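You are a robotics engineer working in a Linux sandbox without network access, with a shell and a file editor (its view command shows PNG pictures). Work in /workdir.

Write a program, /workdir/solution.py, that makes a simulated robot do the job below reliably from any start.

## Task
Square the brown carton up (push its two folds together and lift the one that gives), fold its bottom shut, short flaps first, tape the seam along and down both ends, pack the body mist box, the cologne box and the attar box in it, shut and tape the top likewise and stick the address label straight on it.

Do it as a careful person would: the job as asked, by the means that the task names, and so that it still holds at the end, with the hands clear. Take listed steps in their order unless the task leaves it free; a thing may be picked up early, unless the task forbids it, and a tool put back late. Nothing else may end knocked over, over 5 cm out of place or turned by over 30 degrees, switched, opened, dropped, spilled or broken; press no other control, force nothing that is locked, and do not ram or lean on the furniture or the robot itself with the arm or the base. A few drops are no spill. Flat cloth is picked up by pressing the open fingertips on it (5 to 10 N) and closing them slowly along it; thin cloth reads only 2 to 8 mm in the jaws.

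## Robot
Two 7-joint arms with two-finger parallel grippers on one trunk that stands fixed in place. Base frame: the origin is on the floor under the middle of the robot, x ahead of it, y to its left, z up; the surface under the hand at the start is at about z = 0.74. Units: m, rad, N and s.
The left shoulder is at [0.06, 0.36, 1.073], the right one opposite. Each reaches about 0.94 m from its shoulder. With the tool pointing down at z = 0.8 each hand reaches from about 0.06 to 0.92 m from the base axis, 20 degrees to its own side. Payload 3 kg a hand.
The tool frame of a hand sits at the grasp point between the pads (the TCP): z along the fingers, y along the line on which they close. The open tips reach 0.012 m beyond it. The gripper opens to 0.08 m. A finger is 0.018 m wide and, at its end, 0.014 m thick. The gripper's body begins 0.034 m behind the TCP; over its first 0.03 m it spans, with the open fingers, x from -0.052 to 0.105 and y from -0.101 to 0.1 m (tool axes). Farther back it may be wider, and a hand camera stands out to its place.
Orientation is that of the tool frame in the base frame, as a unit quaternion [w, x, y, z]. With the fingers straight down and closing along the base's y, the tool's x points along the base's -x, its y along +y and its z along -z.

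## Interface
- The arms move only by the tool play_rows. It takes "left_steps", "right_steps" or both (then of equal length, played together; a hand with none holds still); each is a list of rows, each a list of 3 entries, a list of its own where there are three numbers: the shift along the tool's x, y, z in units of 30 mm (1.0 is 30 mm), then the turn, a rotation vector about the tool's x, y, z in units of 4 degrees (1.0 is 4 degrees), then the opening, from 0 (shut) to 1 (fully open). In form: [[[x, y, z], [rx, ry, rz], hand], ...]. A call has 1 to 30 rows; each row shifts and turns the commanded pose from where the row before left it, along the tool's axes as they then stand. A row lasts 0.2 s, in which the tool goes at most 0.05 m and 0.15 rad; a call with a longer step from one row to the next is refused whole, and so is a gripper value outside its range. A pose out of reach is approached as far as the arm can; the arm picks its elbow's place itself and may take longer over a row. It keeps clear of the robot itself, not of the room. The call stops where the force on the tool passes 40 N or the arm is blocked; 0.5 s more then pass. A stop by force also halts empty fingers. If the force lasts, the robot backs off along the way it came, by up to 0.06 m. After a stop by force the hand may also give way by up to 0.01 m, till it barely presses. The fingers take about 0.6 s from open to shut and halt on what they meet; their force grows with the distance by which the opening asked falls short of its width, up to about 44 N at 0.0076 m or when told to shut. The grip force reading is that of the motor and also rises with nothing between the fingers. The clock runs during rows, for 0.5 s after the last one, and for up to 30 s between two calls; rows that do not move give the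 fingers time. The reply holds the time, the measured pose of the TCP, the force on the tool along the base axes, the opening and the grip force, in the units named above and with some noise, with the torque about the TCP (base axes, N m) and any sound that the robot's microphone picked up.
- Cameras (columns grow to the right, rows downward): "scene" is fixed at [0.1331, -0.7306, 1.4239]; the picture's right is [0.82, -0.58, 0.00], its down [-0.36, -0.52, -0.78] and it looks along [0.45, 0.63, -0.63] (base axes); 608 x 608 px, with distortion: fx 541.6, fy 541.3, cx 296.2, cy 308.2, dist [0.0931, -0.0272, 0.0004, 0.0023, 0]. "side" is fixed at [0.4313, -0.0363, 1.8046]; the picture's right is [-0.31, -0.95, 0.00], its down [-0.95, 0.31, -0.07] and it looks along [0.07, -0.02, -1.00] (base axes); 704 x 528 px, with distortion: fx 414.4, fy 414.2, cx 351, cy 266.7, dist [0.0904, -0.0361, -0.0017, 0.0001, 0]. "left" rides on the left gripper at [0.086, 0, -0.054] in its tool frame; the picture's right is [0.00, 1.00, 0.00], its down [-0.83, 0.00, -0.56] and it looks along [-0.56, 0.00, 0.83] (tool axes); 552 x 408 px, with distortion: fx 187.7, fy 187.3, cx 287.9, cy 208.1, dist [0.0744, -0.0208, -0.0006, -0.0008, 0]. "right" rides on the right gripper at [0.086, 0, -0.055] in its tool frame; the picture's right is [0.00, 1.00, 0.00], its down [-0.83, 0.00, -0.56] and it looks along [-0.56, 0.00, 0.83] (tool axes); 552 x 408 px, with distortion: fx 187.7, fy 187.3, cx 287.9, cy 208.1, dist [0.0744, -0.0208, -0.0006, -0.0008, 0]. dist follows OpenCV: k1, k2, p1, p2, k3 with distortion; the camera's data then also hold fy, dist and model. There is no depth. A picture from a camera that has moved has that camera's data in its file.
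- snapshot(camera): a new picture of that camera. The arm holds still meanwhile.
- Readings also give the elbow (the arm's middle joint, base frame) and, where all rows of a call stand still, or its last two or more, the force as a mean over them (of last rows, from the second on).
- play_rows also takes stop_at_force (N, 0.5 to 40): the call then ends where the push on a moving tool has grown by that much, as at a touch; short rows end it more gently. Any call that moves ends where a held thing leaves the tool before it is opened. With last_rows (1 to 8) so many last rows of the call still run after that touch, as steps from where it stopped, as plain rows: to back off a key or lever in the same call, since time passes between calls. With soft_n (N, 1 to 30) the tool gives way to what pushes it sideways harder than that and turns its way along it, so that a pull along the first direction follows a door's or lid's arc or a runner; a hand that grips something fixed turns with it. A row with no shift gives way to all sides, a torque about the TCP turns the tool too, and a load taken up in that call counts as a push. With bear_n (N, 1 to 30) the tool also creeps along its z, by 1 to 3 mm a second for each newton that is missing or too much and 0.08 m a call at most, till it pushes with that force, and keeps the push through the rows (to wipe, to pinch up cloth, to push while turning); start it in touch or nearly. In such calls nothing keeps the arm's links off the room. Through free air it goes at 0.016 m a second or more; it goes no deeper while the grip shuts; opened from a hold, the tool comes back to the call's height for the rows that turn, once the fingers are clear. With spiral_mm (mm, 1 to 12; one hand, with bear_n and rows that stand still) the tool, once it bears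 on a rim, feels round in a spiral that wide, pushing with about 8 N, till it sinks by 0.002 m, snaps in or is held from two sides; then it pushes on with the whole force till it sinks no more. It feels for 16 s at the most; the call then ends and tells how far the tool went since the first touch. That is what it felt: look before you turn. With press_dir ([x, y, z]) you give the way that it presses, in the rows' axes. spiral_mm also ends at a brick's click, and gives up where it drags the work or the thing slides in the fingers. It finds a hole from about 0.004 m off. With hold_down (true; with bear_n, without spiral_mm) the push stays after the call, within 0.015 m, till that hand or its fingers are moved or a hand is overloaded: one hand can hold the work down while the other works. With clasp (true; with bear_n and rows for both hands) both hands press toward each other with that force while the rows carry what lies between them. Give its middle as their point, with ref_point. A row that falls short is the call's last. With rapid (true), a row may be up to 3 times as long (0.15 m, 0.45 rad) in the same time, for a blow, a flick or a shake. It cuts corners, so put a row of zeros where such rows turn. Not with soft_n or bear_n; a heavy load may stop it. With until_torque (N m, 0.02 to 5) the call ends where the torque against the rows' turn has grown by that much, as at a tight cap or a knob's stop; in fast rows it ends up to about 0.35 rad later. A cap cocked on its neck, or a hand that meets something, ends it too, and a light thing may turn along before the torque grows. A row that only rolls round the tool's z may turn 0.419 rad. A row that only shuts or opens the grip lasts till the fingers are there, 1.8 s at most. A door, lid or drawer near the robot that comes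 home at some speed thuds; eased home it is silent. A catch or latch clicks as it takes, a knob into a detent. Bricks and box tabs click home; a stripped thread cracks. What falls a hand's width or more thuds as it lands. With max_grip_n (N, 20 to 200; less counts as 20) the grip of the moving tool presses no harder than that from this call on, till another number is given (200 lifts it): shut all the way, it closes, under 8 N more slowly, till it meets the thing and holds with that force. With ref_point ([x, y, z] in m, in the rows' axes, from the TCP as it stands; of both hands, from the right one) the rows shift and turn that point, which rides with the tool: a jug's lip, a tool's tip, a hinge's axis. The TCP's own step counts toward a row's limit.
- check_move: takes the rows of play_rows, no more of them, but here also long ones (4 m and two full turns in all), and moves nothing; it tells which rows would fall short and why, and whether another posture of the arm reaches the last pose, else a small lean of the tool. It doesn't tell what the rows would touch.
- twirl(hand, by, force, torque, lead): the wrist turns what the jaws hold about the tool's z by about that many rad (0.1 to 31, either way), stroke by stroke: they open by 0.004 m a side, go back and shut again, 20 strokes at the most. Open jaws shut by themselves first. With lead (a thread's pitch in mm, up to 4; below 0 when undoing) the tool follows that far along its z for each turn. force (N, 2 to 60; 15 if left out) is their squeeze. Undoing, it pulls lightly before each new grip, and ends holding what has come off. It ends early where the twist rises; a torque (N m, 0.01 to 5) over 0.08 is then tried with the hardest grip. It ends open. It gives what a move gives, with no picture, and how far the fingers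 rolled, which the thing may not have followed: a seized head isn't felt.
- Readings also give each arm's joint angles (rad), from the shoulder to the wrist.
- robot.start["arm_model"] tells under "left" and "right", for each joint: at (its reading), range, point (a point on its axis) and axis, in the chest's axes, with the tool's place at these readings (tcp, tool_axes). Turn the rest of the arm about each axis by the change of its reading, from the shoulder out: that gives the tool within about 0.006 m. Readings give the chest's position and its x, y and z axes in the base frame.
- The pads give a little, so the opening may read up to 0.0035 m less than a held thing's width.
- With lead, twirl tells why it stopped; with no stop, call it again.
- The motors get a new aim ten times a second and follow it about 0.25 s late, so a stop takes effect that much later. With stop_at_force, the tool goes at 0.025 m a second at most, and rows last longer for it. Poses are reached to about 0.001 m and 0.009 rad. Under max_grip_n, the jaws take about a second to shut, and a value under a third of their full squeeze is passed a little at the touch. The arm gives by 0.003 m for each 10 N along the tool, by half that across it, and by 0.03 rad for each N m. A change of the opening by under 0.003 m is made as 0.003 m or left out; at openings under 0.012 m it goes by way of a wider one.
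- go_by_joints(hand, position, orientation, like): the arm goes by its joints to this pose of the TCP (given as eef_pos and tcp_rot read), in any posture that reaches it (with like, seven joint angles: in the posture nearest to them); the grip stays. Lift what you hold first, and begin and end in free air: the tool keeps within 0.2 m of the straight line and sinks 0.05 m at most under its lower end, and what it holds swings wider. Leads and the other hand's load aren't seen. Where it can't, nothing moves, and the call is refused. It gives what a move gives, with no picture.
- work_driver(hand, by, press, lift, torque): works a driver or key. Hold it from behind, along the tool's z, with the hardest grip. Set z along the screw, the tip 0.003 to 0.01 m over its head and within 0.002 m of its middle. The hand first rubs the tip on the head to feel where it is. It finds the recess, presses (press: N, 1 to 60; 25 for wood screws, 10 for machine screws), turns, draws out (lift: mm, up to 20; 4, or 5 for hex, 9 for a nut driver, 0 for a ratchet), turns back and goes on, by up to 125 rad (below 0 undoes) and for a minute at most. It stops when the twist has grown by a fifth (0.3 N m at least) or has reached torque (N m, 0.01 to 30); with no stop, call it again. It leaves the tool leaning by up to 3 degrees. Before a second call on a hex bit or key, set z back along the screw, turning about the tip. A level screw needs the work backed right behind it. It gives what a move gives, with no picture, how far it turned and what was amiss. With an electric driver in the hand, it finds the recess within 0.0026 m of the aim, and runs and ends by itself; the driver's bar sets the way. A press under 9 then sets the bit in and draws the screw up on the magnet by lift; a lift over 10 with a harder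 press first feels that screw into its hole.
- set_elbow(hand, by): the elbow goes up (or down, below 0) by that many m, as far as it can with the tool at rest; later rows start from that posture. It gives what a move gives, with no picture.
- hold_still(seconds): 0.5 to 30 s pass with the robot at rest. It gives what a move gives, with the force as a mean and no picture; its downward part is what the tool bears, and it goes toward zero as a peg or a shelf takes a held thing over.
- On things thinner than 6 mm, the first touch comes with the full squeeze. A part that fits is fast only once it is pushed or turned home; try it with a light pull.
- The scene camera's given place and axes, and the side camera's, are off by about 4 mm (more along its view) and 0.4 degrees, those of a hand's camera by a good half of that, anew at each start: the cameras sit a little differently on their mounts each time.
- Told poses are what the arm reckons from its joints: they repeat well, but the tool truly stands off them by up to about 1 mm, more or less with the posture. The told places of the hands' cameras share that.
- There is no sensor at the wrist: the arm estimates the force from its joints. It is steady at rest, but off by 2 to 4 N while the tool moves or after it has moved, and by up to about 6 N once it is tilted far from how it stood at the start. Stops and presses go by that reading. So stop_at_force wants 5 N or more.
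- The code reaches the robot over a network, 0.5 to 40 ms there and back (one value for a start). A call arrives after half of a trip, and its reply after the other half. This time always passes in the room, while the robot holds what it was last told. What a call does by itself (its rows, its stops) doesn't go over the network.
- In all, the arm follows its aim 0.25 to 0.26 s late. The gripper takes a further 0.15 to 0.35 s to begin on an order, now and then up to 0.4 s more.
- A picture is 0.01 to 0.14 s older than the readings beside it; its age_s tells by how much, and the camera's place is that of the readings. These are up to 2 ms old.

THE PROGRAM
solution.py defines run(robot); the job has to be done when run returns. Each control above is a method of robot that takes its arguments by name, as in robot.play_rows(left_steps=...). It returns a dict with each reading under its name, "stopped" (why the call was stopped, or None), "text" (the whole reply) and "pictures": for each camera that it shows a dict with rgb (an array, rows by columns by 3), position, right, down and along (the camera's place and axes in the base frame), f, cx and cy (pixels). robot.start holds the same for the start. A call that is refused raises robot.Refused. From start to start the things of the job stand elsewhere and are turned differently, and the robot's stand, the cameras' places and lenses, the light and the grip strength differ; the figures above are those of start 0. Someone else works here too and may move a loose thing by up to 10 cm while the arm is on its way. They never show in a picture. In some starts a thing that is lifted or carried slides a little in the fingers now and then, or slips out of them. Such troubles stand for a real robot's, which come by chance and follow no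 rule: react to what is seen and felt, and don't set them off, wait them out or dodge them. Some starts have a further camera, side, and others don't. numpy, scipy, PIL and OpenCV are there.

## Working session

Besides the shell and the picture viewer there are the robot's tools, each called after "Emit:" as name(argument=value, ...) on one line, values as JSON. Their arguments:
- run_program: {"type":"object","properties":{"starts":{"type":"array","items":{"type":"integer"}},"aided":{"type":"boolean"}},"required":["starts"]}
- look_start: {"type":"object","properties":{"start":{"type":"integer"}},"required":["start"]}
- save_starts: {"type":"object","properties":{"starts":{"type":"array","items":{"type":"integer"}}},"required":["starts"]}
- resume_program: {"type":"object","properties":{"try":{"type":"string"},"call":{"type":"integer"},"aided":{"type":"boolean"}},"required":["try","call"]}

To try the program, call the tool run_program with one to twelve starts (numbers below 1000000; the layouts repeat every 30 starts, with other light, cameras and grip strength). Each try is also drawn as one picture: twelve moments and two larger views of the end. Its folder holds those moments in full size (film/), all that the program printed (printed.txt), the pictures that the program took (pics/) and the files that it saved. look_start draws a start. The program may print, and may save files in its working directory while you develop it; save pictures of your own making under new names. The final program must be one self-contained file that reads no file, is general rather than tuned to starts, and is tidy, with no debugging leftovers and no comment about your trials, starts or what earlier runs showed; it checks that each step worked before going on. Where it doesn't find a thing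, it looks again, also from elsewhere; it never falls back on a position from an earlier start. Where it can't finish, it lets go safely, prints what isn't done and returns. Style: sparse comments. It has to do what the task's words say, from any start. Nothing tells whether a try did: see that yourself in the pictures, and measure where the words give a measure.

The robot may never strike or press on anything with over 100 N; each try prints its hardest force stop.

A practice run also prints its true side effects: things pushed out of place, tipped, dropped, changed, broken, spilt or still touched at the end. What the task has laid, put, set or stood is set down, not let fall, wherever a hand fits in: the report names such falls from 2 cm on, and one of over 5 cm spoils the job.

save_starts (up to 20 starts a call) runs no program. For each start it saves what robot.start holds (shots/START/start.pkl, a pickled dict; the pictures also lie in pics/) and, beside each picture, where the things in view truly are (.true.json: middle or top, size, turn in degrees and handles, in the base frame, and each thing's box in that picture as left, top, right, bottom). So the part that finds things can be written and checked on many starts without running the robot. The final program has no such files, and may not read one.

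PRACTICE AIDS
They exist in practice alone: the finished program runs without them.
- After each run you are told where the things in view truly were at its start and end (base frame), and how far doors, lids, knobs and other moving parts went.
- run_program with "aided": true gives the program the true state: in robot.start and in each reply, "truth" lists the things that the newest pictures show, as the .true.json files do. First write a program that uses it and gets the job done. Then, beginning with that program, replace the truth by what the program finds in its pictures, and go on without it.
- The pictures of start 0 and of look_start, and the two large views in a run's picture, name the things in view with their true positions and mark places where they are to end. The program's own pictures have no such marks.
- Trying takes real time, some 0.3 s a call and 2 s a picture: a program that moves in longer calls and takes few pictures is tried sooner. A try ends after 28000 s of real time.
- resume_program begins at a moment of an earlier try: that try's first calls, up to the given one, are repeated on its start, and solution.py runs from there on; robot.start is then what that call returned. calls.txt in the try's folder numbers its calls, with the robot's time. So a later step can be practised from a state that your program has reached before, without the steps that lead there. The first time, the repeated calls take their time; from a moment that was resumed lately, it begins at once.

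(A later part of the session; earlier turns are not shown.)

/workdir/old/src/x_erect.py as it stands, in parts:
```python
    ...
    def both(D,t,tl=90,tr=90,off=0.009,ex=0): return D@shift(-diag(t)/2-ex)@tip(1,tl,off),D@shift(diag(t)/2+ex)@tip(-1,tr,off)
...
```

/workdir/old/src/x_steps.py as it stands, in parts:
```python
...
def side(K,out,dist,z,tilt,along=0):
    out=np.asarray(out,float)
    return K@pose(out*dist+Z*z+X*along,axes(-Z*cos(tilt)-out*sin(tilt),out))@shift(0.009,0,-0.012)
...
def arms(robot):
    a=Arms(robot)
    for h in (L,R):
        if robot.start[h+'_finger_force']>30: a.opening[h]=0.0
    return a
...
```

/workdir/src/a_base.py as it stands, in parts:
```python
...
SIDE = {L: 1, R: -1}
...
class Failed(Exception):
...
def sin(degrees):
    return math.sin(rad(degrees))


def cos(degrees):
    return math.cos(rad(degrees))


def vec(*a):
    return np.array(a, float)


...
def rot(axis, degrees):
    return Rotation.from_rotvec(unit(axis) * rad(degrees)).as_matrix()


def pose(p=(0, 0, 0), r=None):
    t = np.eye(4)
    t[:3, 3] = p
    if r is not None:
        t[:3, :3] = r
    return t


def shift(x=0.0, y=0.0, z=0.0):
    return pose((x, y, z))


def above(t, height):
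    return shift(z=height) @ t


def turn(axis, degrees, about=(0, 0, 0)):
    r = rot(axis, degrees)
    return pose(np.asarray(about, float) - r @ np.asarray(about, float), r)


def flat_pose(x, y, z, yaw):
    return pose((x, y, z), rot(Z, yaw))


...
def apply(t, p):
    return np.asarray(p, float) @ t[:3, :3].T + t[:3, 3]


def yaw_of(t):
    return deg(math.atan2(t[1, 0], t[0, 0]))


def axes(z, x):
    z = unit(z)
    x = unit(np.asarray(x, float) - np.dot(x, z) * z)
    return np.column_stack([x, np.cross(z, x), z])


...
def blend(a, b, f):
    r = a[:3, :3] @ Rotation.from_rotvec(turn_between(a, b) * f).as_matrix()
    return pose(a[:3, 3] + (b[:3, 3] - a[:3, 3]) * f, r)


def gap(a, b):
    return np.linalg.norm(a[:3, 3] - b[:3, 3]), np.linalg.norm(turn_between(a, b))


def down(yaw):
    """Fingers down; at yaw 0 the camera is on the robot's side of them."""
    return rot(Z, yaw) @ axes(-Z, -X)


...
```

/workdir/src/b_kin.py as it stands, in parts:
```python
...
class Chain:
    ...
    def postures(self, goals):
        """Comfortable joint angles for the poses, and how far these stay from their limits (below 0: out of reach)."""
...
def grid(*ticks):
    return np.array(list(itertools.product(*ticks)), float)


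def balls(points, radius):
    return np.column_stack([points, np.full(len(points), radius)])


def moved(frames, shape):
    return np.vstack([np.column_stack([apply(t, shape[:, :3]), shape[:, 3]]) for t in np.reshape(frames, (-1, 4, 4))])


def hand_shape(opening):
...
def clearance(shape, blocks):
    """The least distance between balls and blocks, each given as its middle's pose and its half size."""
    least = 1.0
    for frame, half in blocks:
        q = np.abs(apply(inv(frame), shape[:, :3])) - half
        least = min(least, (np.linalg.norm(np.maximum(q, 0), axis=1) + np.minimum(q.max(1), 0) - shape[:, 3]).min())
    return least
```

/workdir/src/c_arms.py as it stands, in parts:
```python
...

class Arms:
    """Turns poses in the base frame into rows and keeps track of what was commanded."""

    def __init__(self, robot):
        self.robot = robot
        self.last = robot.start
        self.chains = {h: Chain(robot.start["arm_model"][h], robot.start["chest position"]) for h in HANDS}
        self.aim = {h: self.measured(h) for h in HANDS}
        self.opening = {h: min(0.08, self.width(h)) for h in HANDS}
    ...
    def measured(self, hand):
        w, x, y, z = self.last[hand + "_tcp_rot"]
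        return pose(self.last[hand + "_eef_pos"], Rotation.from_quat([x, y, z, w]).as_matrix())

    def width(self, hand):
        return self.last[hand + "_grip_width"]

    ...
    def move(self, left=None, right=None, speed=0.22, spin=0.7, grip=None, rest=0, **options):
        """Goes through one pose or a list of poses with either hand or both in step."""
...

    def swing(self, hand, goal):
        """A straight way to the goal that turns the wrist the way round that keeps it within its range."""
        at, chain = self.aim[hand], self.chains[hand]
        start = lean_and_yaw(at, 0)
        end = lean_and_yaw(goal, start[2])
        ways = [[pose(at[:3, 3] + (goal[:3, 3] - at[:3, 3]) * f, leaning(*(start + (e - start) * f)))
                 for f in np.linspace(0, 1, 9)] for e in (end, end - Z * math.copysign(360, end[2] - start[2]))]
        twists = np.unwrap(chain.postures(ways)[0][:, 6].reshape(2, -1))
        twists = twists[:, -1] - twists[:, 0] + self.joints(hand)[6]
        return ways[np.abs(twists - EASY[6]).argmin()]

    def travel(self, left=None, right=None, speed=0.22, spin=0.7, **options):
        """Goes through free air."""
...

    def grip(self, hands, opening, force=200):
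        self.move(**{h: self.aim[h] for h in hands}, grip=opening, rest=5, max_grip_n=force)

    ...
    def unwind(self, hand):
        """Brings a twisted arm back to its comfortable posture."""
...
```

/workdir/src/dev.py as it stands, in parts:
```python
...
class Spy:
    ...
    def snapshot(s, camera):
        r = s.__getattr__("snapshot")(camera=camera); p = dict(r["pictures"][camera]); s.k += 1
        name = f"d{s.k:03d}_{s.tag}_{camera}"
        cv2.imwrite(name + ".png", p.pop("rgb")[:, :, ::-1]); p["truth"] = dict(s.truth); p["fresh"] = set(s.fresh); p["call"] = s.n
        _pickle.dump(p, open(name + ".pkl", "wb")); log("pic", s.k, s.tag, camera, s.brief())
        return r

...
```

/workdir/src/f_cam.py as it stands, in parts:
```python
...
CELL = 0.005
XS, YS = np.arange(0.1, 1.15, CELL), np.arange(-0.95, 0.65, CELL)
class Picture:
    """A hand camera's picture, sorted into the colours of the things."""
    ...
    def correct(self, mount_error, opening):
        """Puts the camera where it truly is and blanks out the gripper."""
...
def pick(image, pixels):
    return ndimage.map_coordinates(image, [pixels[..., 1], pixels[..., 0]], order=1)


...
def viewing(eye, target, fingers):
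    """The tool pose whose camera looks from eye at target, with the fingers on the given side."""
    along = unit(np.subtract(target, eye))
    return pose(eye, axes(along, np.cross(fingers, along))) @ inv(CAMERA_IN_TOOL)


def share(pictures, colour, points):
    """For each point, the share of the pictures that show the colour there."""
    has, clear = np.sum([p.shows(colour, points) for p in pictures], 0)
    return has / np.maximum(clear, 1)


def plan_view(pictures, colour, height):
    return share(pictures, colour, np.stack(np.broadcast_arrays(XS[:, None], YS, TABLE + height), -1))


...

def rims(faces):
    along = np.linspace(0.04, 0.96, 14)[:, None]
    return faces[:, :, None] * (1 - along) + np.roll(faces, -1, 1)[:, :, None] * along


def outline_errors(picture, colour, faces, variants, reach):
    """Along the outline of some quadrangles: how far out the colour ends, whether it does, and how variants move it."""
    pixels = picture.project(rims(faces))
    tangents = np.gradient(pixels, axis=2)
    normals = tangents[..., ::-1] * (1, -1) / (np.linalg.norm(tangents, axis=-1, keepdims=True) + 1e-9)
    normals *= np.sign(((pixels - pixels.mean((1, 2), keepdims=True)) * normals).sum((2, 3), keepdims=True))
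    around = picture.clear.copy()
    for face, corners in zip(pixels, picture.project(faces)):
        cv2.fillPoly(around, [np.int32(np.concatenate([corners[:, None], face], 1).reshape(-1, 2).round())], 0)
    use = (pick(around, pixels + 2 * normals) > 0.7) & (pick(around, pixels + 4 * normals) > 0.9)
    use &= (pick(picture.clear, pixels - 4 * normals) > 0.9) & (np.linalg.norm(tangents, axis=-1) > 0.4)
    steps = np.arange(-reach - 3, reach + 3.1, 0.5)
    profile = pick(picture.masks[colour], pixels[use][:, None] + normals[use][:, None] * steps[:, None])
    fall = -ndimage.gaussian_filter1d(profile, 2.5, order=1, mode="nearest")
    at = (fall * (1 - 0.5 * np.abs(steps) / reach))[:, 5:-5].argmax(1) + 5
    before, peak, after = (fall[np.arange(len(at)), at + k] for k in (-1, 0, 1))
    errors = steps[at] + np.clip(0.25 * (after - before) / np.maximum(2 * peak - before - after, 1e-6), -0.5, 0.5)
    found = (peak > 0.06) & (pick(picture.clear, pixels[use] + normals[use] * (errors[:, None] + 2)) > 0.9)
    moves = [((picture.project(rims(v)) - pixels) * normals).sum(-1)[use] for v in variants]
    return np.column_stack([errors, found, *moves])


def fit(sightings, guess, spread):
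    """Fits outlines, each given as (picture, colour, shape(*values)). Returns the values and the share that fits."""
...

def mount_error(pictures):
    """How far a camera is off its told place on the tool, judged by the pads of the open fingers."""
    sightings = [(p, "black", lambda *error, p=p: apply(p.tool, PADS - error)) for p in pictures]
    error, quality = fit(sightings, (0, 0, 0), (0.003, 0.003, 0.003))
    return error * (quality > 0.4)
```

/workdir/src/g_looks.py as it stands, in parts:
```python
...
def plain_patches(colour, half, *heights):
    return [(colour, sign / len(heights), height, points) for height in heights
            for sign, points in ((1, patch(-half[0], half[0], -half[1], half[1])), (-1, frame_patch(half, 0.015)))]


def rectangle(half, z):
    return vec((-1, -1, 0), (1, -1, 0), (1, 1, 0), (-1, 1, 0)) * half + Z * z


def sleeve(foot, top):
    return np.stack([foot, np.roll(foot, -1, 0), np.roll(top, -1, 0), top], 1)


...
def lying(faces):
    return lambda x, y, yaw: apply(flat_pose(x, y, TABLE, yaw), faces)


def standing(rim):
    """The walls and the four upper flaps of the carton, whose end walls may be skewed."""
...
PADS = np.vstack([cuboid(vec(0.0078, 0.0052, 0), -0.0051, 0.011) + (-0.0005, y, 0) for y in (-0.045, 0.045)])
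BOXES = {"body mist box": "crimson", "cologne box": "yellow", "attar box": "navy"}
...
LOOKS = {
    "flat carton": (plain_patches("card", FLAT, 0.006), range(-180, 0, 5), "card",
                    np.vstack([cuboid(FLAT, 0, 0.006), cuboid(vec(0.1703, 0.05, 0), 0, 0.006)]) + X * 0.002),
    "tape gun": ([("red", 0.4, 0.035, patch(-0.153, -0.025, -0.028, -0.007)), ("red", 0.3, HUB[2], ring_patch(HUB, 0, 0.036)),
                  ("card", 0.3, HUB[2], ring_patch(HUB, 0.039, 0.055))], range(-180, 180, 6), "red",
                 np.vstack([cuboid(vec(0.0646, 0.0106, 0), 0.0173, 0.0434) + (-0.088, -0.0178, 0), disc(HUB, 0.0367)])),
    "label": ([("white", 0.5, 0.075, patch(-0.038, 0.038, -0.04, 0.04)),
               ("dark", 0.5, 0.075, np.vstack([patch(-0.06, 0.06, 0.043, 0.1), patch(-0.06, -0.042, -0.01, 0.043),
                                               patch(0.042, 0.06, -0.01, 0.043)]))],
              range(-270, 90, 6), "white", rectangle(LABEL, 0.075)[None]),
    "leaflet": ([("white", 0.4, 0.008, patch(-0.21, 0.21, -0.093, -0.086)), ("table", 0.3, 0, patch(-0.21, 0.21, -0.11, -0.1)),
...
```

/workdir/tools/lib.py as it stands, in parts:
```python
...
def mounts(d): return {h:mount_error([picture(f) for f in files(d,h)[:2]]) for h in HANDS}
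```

```bash
cd /workdir && cat > src/e_poses.py <<'E'


# ---------------------------------------------------------------- the things, and how the hands meet them
# The standing carton's frame has x along the seam, toward where the tape ends, and lies at the height of its rim.
# A pair holds the left and the right hand's pose.

TABLE = 0.74
CARD, FLAP = 0.0035, 0.0705
INNER = vec(0.1, 0.07, 0)
OUTER = INNER + CARD
SIDES = -X, X, -Y, Y
UPENDED, UPRIGHT = TABLE + 0.168, TABLE + 0.1
SHUT = 0.0055
TIP = 0.012
FLAT = vec(0.167, 0.12, 0)
BOX = vec(0.05, 0.026, 0.018)
LABEL = vec(0.038, 0.04, 0)
FEEDER = 0.075
HUB = vec(0.0356, 0.0093, 0.054)
ROLLER = vec(0.1363, -0.0485, 0.029)
GUN_GRIP = pose((-0.04, -0.0175, 0.029), down(0))
GUN_SHAPE = np.vstack([balls(np.linspace((-0.14, -0.0175, 0.029), (-0.03, -0.0175, 0.029), 6), 0.017),
                       balls([HUB + (0.03 * cos(a), 0.03 * sin(a), -0.025) for a in range(0, 360, 45)], 0.032),
                       balls(np.linspace((0.02, -0.04, 0.029), (0.13, -0.04, 0.029), 4), 0.029)])
BOX_SHAPE = balls(grid([-0.032, 0, 0.032], [-0.008, 0.008], [0.018]), 0.021)
LABEL_GRIP = pose((0.032, -0.031, FEEDER), axes((-cos(38), 0, -sin(38)), -Y))


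def rectangle(half, z):
    return vec((-1, -1, 0), (1, -1, 0), (1, 1, 0), (-1, 1, 0)) * half + Z * z


def hoops(*outlines):
    return balls(np.vstack([np.linspace(c, np.roll(c, -1, 0), 9).reshape(-1, 3) for c in outlines]), 0)


def carton_shape(rim):
    return hoops(*(rectangle(OUTER, z) for z in (TABLE - rim + 0.02, TABLE - rim + 0.07, FLAP)))


def on_flap(out, angle, along, off=0.0):
    """A point on the flap at the side `out`, folded in by that angle, `off` its inner face."""
    hinge = out * INNER + Z * CARD * abs(out[1])
    return hinge + (Z * cos(angle) - out * sin(angle)) * along + (out * cos(angle) + Z * sin(angle)) * off


def tips_at(point, out, tilt):
    """The hand leans toward `out` by tilt, with its camera on that side."""
    return pose(point, axes(-Z * cos(tilt) - out * sin(tilt), out * cos(tilt) - Z * sin(tilt))) @ shift(z=-TIP)


def corners_at(point, out, tilt):
    """The leading corners of both fingertips at a point."""
    return tips_at(point, out, tilt) @ shift(0.009 if tilt <= 90 else -0.009)


def dragging(height):
    return vec(*(tips_at(out * 0.095 + Z * height, out, 0) for out in (-X, X)))


def at_folds(gap_width):
    return vec(corners_at(vec(-0.166 - gap_width, 0, 0.0035), -X, 8), corners_at(vec(0.165 + gap_width, 0, 0.0085), X, 20))


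def lifting_fold(angle):
    return vec(at_folds(0)[0], corners_at(vec(0.03 + 0.135 * cos(angle), 0, 0.004 + 0.14 * sin(angle)), X, 20))


def between_folds(angle, tilts=(90, 90), gap_width=0.0):
    """The hands at the two folds of the carton, which is open by that angle, in the frame of the line between them."""
    half = math.hypot(0.1 + 0.07 * cos(angle), 0.07 * sin(angle)) + gap_width
    return vec(*(corners_at(out * half, out, tilt) for out, tilt in zip((-X, X), tilts)))


def pushing(inside, height):
    """The back of one finger of each open hand on a short flap, the other finger outside the wall."""
    return vec(*(pose(out * (INNER[0] - inside + 0.056) + Z * (height + TIP), axes(-Z, -Y)) for out in (-X, X)))


def pinching(height):
    return vec(*(pose(vec(0.06, 0.072, 0) * s + Z * (0.056 + height), axes(-Z, X * s)) for s in (-1, 1)))


def on_edge(out, angle):
    return tips_at(on_flap(out, angle, FLAP, CARD), out, np.interp(angle, (-30, 0, 56, 90), (55, 45, 38, 25)))


def splaying(axis, angle):
    tilt = np.interp(angle, (-100, -50, 16), (-10, 0, 30 if axis[1] else 10))
    return vec(*(tips_at(on_flap(out, angle, 0.058, -0.009 * abs(cos(angle + tilt))), out, tilt) for out in (-axis, axis)))


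def raising(angle):
    return vec(*(corners_at(on_flap(out, angle, 0.056, CARD), out, 20) for out in (-Y, Y)))


def clasping(gap_width, tilt):
    """The open fingers astride two opposite upright edges, in the frame of the line between them."""
    return vec(*(corners_at(out * (0.1106 + gap_width) + Z * math.copysign(0.009, 90 - tilt), out, tilt) for out in (-X, X)))


def rolling(along, height, facing, slope, depth=0.0):
    """The hand with the gun, whose roller is pressed `depth` into a point of the seam's plane."""
    centre = vec(along, 0, SHUT + height) + vec(cos(facing), 0, sin(facing)) * (depth - 0.014)
    return pose(centre, axes(Y, vec(cos(slope), 0, sin(slope)))) @ pose(-ROLLER) @ GUN_GRIP


def box_grip(offset=0.036, roll=0, pitch=0):
    return shift(offset, 0, 0.034) @ turn(X, roll) @ turn(Y, pitch) @ pose(r=axes(-Z, X))


def box_in(along, roll, pitch, floor):
    """A box lies across the carton with one end just over the floor: the hand does not fit in any deeper."""
    box = pose(r=Rotation.from_rotvec(np.radians([-pitch, roll, 0])).as_matrix() @ rot(Z, -90))
    corner = min(rectangle(BOX, 0), key=lambda c: apply(box, c)[2])
    low, hand = apply(box, corner), box @ box_grip()
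    return shift(along + corner[1] - low[0], -0.028 - hand[1, 3], TABLE - UPRIGHT + floor - low[2]) @ hand


def labelling(height, back=0.0):
    return pose((0.031, -0.005, SHUT + height), axes((0, -cos(18), -sin(18)), X)) @ shift(z=-0.07 - back)


FOLD_LINE = shift(z=-0.0455) @ turn(Z, 38) @ turn(X, -90)
OVERBEND = 134
ON_SHORT_FLAPS = pose((0, -0.035, 0.0075), axes(-Z, -Y))
ON_SEAM = pose((0.03, 0, SHUT + 0.0023), axes(-Z, X - Y)) @ turn(Y, -15) @ shift(z=-TIP)
BESIDE_SEAM = tips_at(vec(-0.02, -0.045, SHUT + 0.0045), -Y, 30)
ON_LABEL = tips_at(vec(0, 0.013, SHUT + 0.004), -Y, 25)
BOX_PLACES = box_in(0.063, -18, 21, 0.008), box_in(-0.063, 18, 21, 0.008), box_in(0, 0, 25, 0.007)
# The roller's way: along the seam, height over the top, the direction in which it presses, the gun's slope.
UP_FIRST_END = [(-0.1035, -0.05, 0, -65), (-0.1035, -0.025, 0, -65), (-0.1035, -0.008, 0, -65), (-0.1035, 0, 0, -65),
                (-0.1035, 0, -45, -65), (-0.1035, 0, -90, -65), (-0.09, 0, -90, -65), (-0.07, 0, -90, -65)]
ALONG_SEAM = [(along, 0, -90, np.interp(along, (-0.07, -0.04, 0.07), (-65, -80, -142))) for along in np.linspace(-0.05, 0.09, 8)]
DOWN_SECOND_END = [(0.1035, 0, -90, -142), (0.1035, 0, -135, -142), (0.1035, 0, -180, -142), (0.1035, -0.008, -180, -142),
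                   (0.1035, -0.028, -180, -142), (0.1035, -0.05, -180, -142)]
CUTTING = [(0.1035, -0.05, -180, slope) for slope in range(-136, -119, 3)]
E
python3 - <<'E'
s=open('/workdir/src/g_looks.py').read()
a=s.index('def rectangle'); b=s.index('def sleeve'); s=s[:a]+s[b:]
a=s.index('SIDES = '); b=s.index('PADS = '); s=s[:a]+s[b:]
s=s.replace('0.5, 0.075,','0.5, FEEDER,').replace('LABEL, 0.075','LABEL, FEEDER')
s+='''# The room that each thing takes: blocks, given by their middle and half size.
BULK = {"flat carton": [(shift(z=0.005), FLAT + 0.005)],
        "tape gun": [(shift(-0.088, -0.0175, 0.022), (0.066, 0.012, 0.022)), (shift(0.036, 0.003, 0.029), (0.052, 0.06, 0.029)),
                     (shift(0.115, -0.03, 0.029), (0.04, 0.033, 0.029))],
        "feeder": [(shift(0, 0.043, FEEDER / 2), (0.06, 0.059, FEEDER / 2)), (shift(z=FEEDER), LABEL + 0.002)],
        "leaflet": [(shift(0, 0.016, 0.121) @ turn(X, -36), (0.21, 0.02, 0.17))],
        **{name: [(shift(z=BOX[2]), BOX)] for name in BOXES}}
ARM_BASES = [(shift(0.06, y, 0.9), (0.07, 0.07, 0.25)) for y in (-0.36, 0.36)]
'''
open('/workdir/src/g_looks.py','w').write(s)

s=open('/workdir/src/c_arms.py').read()
s=s.replace('class Arms:','''HIGH = 1.05
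REST = {h: pose((0.48, 0.33 * SIDE[h], 1.1), down(-45 * SIDE[h])) for h in HANDS}


class Arms:''')
s=s.replace('''    def swing(self''','''    def both(self, pairs, **options):
        self.move(*np.swapaxes(np.reshape(pairs, (-1, 2, 4, 4)), 0, 1), **options)

    def swing(self''')
s=s.replace('''    def grip(self''','''    def rise(self, *hands, level=HIGH):
        low = {h: above(self.aim[h], level - self.aim[h][2, 3]) for h in hands if self.aim[h][2, 3] < level - 0.01}
        if low:
            self.move(**low, speed=0.18)

    def reach(self, left=None, right=None, level=HIGH, **options):
        """Goes up, across and down to the poses, slowly at the end."""
        goals = {h: t for h, t in ((L, left), (R, right)) if t is not None}
        self.rise(*goals, level=level)
        self.travel(**{h: above(t, max(0, level - t[2, 3])) for h, t in goals.items()}, **options)
        drop = max(level - t[2, 3] for t in goals.values())
        if drop > 0:
            heights = [z for z in (0.035, 0.02, 0.01) if z < drop] + [0]
            self.move(**{h: [blend(t, self.aim[h], z / drop) for z in heights] for h, t in goals.items()}, speed=0.15)

    def rest(self, *hands):
        self.reach(**{h: REST[h] for h in hands})
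        for hand in hands:
            self.unwind(hand)

    def grip(self''')
open('/workdir/src/c_arms.py','w').write(s)
E
cat > src/h_scene.py <<'E'


# ---------------------------------------------------------------- the scene

class Scene:
    """Where the things are, as the hand cameras last saw them."""

    def __init__(self, arms):
        self.arms = arms
        self.places, self.mounts = {}, {}
        self.near, self.left, self.bare = XS[0], YS[-1], None
        self.carton, self.skew, self.flaps = None, 0.0, np.zeros(4)

    def shoot(self, *hands):
        pictures = []
        for hand in hands:
            picture = Picture(self.arms.robot.snapshot(camera=hand)["pictures"][hand], self.arms.measured(hand))
            if len(self.mounts.setdefault(hand, [])) < 3 and self.arms.width(hand) > 0.0795:
                self.mounts[hand] += mount_errors(picture)
            pictures.append(picture.correct(np.median(self.mounts[hand] or [0 * X], 0), self.arms.width(hand)))
        return pictures

    def see_table(self, pictures):
        bare = ndimage.binary_opening(plan_view(pictures, "table", 0) > 0.4, iterations=2)
        parts, count = ndimage.label(bare)
        if not count:
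            raise Failed("the table was not found")
        self.bare = parts == np.bincount(parts[bare]).argmax()
        self.near = np.percentile(XS[self.bare.argmax(0)[self.bare.any(0)]], 30)
        self.left = np.percentile(YS[::-1][self.bare[:, ::-1].argmax(1)[self.bare.any(1)]], 60)

    def see(self, name, pictures, within=9.0):
        """Measures a thing where it was, or else searches for it within that distance. True if it is there."""
        patches, yaws, colour, faces = LOOKS[name]
        sightings = [(p, colour, lying(faces)) for p in pictures]
        allowed = (XS[:, None] > self.near) & (YS < self.left)
        if name in self.places:
            allowed &= around(self.places[name], within)
        if name in BOXES and "tape gun" in self.places:
            allowed &= ~around(self.places["tape gun"] @ shift(-0.04), 0.12)
        guess, score = spot(pictures, patches, yaws, allowed)
        if score < (0.3 if name in BOXES else 0.7):
            return False
        tries = [fit(sightings, guess + Z * yaw, (0.01, 0.01, 10)) for yaw in ((0, -45, 45, 90) if name in BOXES else (0,))]
        (x, y, yaw), quality = max(tries, key=lambda result: result[1])
        if quality < 0.35:
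            return False
        self.places[name] = flat_pose(x, y, TABLE, yaw)
        if name == "label":
            self.places["feeder"] = self.places[name]
        return True

    def survey(self, names, hands=HANDS):
        """Looks over the table from one place after another until all these things are found."""
        pictures, missing = [], list(names)
        for k, (x, *sides) in enumerate(((0.42, 0.2, -0.36), (0.56, 0.36, -0.56), (0.62, 0.1, -0.25), (0.4, 0, -0.65))):
            ahead = max(0.1, self.near + 0.3 - x)
            self.arms.reach(**{h: viewing((x, y, 1.2), (x + ahead, 0.85 * y, TABLE), X)
                               for h, y in zip(HANDS, sides) if h in hands}, grip=0.08)
            pictures += self.shoot(*hands)
            if not self.places:
                self.see_table(pictures)
            if k:
                missing = [name for name in missing if not self.see(name, pictures)]
                if not set(missing) - {"leaflet"}:
                    return
        raise Failed("not found: " + ", ".join(missing))

    def see_carton(self, pictures):
        rim = self.carton[2, 3]
        sightings = [(p, "card", standing(rim)) for p in pictures]
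        yaw = yaw_of(self.carton)
        found = spot(pictures, plain_patches("card", OUTER, 0, rim - TABLE), yaw + np.arange(-40, 41, 8), around(self.carton, 0.15))
        tries = [fit(sightings, [*guess, self.skew, *self.flaps], (0.008, 0.008, 4, 4, 12, 12, 12, 12))
                 for guess in ((*self.carton[:2, 3], yaw), found[0])]
        (x, y, yaw, skew, *flaps), quality = max(tries, key=lambda result: result[1])
        if quality > 0.5:
            self.carton, self.skew, self.flaps = flat_pose(x, y, rim, yaw), skew, vec(*flaps)
        return quality > 0.5

    def measure_carton(self, hands=HANDS):
        """Looks at the standing carton from its sides, and notes what else has moved."""
        pictures = []
        for ahead, aside, height in (0.08, 0.27, 0.4), (0.2, 0.2, 0.4), (0.1, 0.3, 0.5):
            middle = vec(*self.carton[:2, 3], TABLE + 0.06)
            eyes = {h: vec(np.clip(middle[0] + ahead, 0.45, 0.68), middle[1] + SIDE[h] * aside, TABLE + height) for h in hands}
            self.arms.reach(**{h: viewing(eye, middle + Z * 0.08, middle - eye + Z * height) for h, eye in eyes.items()}, grip=0.08)
            pictures += self.shoot(*hands)
            if len(pictures) > 1 and self.see_carton(pictures):
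                return pictures
        raise Failed("the carton does not stand as it should")

    def blocks(self, *without):
        found = [(place @ middle, half) for name, place in self.places.items() if name not in without
                 for middle, half in BULK.get(name, [])]
        return found + ARM_BASES

    def rate(self, frames, keys, body=None, blocks=None):
        """How well keys of (hand, pose, shape), given in each of the frames, are reached clear of things. 1 is ample."""
        frames = np.reshape(frames, (-1, 4, 4))
        blocks = self.blocks("flat carton", *BOXES) if blocks is None else blocks
        shape = np.vstack([moved(t, form) for _, t, form in keys] + ([] if body is None else [body]))
        scores = np.minimum(1, [clearance(moved(frame, shape), blocks) / 0.015 for frame in frames])
        for hand, t, _ in keys:
            hopeful = scores > -1
            if hopeful.any():
                scores[hopeful] = np.minimum(scores[hopeful], self.arms.chains[hand].postures(frames[hopeful] @ t)[1] / 0.25)
        return np.maximum(scores, -1)

    def choose(self, frames, scores, start, body=None):
        """The best of the frames, the nearer to start the better, to which the body can slide along the table."""
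        blocks = self.blocks("flat carton", *BOXES)
        effort = np.array([d + 0.1 * a for d, a in (gap(start, frame) for frame in frames)])
        for k in np.argsort(effort - scores):
            if body is None:
                return frames[k]
            least = min(0.008, clearance(moved(start, body), blocks) - 0.001)
            if clearance(swept(start, frames[k], body), blocks) > least:
                return frames[k]
        return start

    def stands(self, rim, yaws):
        """Places where the carton could stand on the table."""
        frames = [flat_pose(self.near + 0.1 * abs(cos(yaw)) + 0.07 * abs(sin(yaw)) + x, y, rim, yaw)
                  for x in (0.008, 0.025, 0.045, 0.07, 0.1, 0.13) for y in np.arange(-0.26, 0.11, 0.03) for yaw in yaws]
        return np.array(frames)


def around(place, radius):
    return np.hypot(XS[:, None] - place[0, 3], YS - place[1, 3]) < radius


def swept(start, end, shape):
    return moved([blend(start, end, f) for f in np.linspace(0, 1, 7)], shape)


def pair_keys(opening, *pairs):
    return [(hand, t, hand_shape(opening)) for pair in pairs for hand, t in zip(HANDS, pair)]


def room_for(frame, keys):
    return np.vstack([moved(frame @ t, shape) for _, t, shape in keys])
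E
python3 - <<'E'
s=open('/workdir/src/f_cam.py').read()
a=s.index('def mount_error')
s=s[:a]+'''def mount_errors(picture):
    """How far the camera is off its told place on the tool, if the pads of the open fingers show it well."""
    error, quality = fit([(picture, "black", lambda *e: apply(picture.tool, PADS - e))], (0, 0, 0), (0.003, 0.003, 0.003))
    return [error] if quality > 0.5 else []
'''
a=s.index('def plan_view'); b=s.index('def rims')
s=s[:a]+'''def plan_view(pictures, colour, height, xs=XS, ys=YS):
    return share(pictures, colour, np.stack(np.broadcast_arrays(xs[:, None], ys, TABLE + height), -1))


def spot(pictures, patches, yaws, allowed):
    """Searches the allowed cells for patches of (colour, weight, height, points). Returns x, y, yaw and the score."""
    if not allowed.any():
        return np.zeros(3), 0.0
    cells = math.ceil(max(np.linalg.norm(p[3], axis=1).max() for p in patches) / CELL)
    window = tuple(slice(max(0, k.min() - cells), k.max() + cells + 1) for k in np.nonzero(allowed))
    xs, ys = XS[window[0]], YS[window[1]]
    views = {key: plan_view(pictures, *key, xs, ys) for key in {(colour, height) for colour, _, height, _ in patches}}
    bins = (np.arange(-cells, cells + 2) - 0.5) * CELL
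    best = -9, 0, 0, 0
    for yaw in yaws:
        score = np.where(allowed[window], 0, -9.0)
        for colour, weight, height, points in patches:
            kernel = np.histogram2d(*(rot(Z, yaw)[:2, :2] @ points.T), bins)[0] * weight / len(points)
            score += cv2.filter2D(views[colour, height], -1, kernel, borderType=cv2.BORDER_CONSTANT)
        i, j = np.unravel_index(score.argmax(), score.shape)
        best = max(best, (score[i, j], xs[i], ys[j], yaw))
    return vec(*best[1:]), best[0]


'''+s[b:]
s=s.replace("    around = picture.clear.copy()","    outside = picture.clear.copy()").replace("fillPoly(around","fillPoly(outside").replace("pick(around,","pick(outside,")
open('/workdir/src/f_cam.py','w').write(s)
E
```

```text
(no output)
```

```bash
cd /workdir && ls && ls src tools old/src && wc -l src/*
```

```text
__pycache__
dry.sh
l.sh
mk.sh
old
pics
py.sh
runs
shots
solution.py
src
start0
tmp
tools
v.sh
old/src:
a_base.py
b_arms.py
c_cam.py
d_kin.py
dev.py
x0.py
x1.py
x_erect.py
x_label.py
x_pack.py
x_steps.py

src:
a_base.py
b_kin.py
c_arms.py
dev.py
e_poses.py
f_cam.py
g_looks.py
h_scene.py
x1.py

tools:
dry.py
lib.py
mont.py
truth.py
  116 src/a_base.py
   81 src/b_kin.py
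  154 src/c_arms.py
   57 src/dev.py
  137 src/e_poses.py
  171 src/f_cam.py
   78 src/g_looks.py
  142 src/h_scene.py
   23 src/x1.py
  959 total
```

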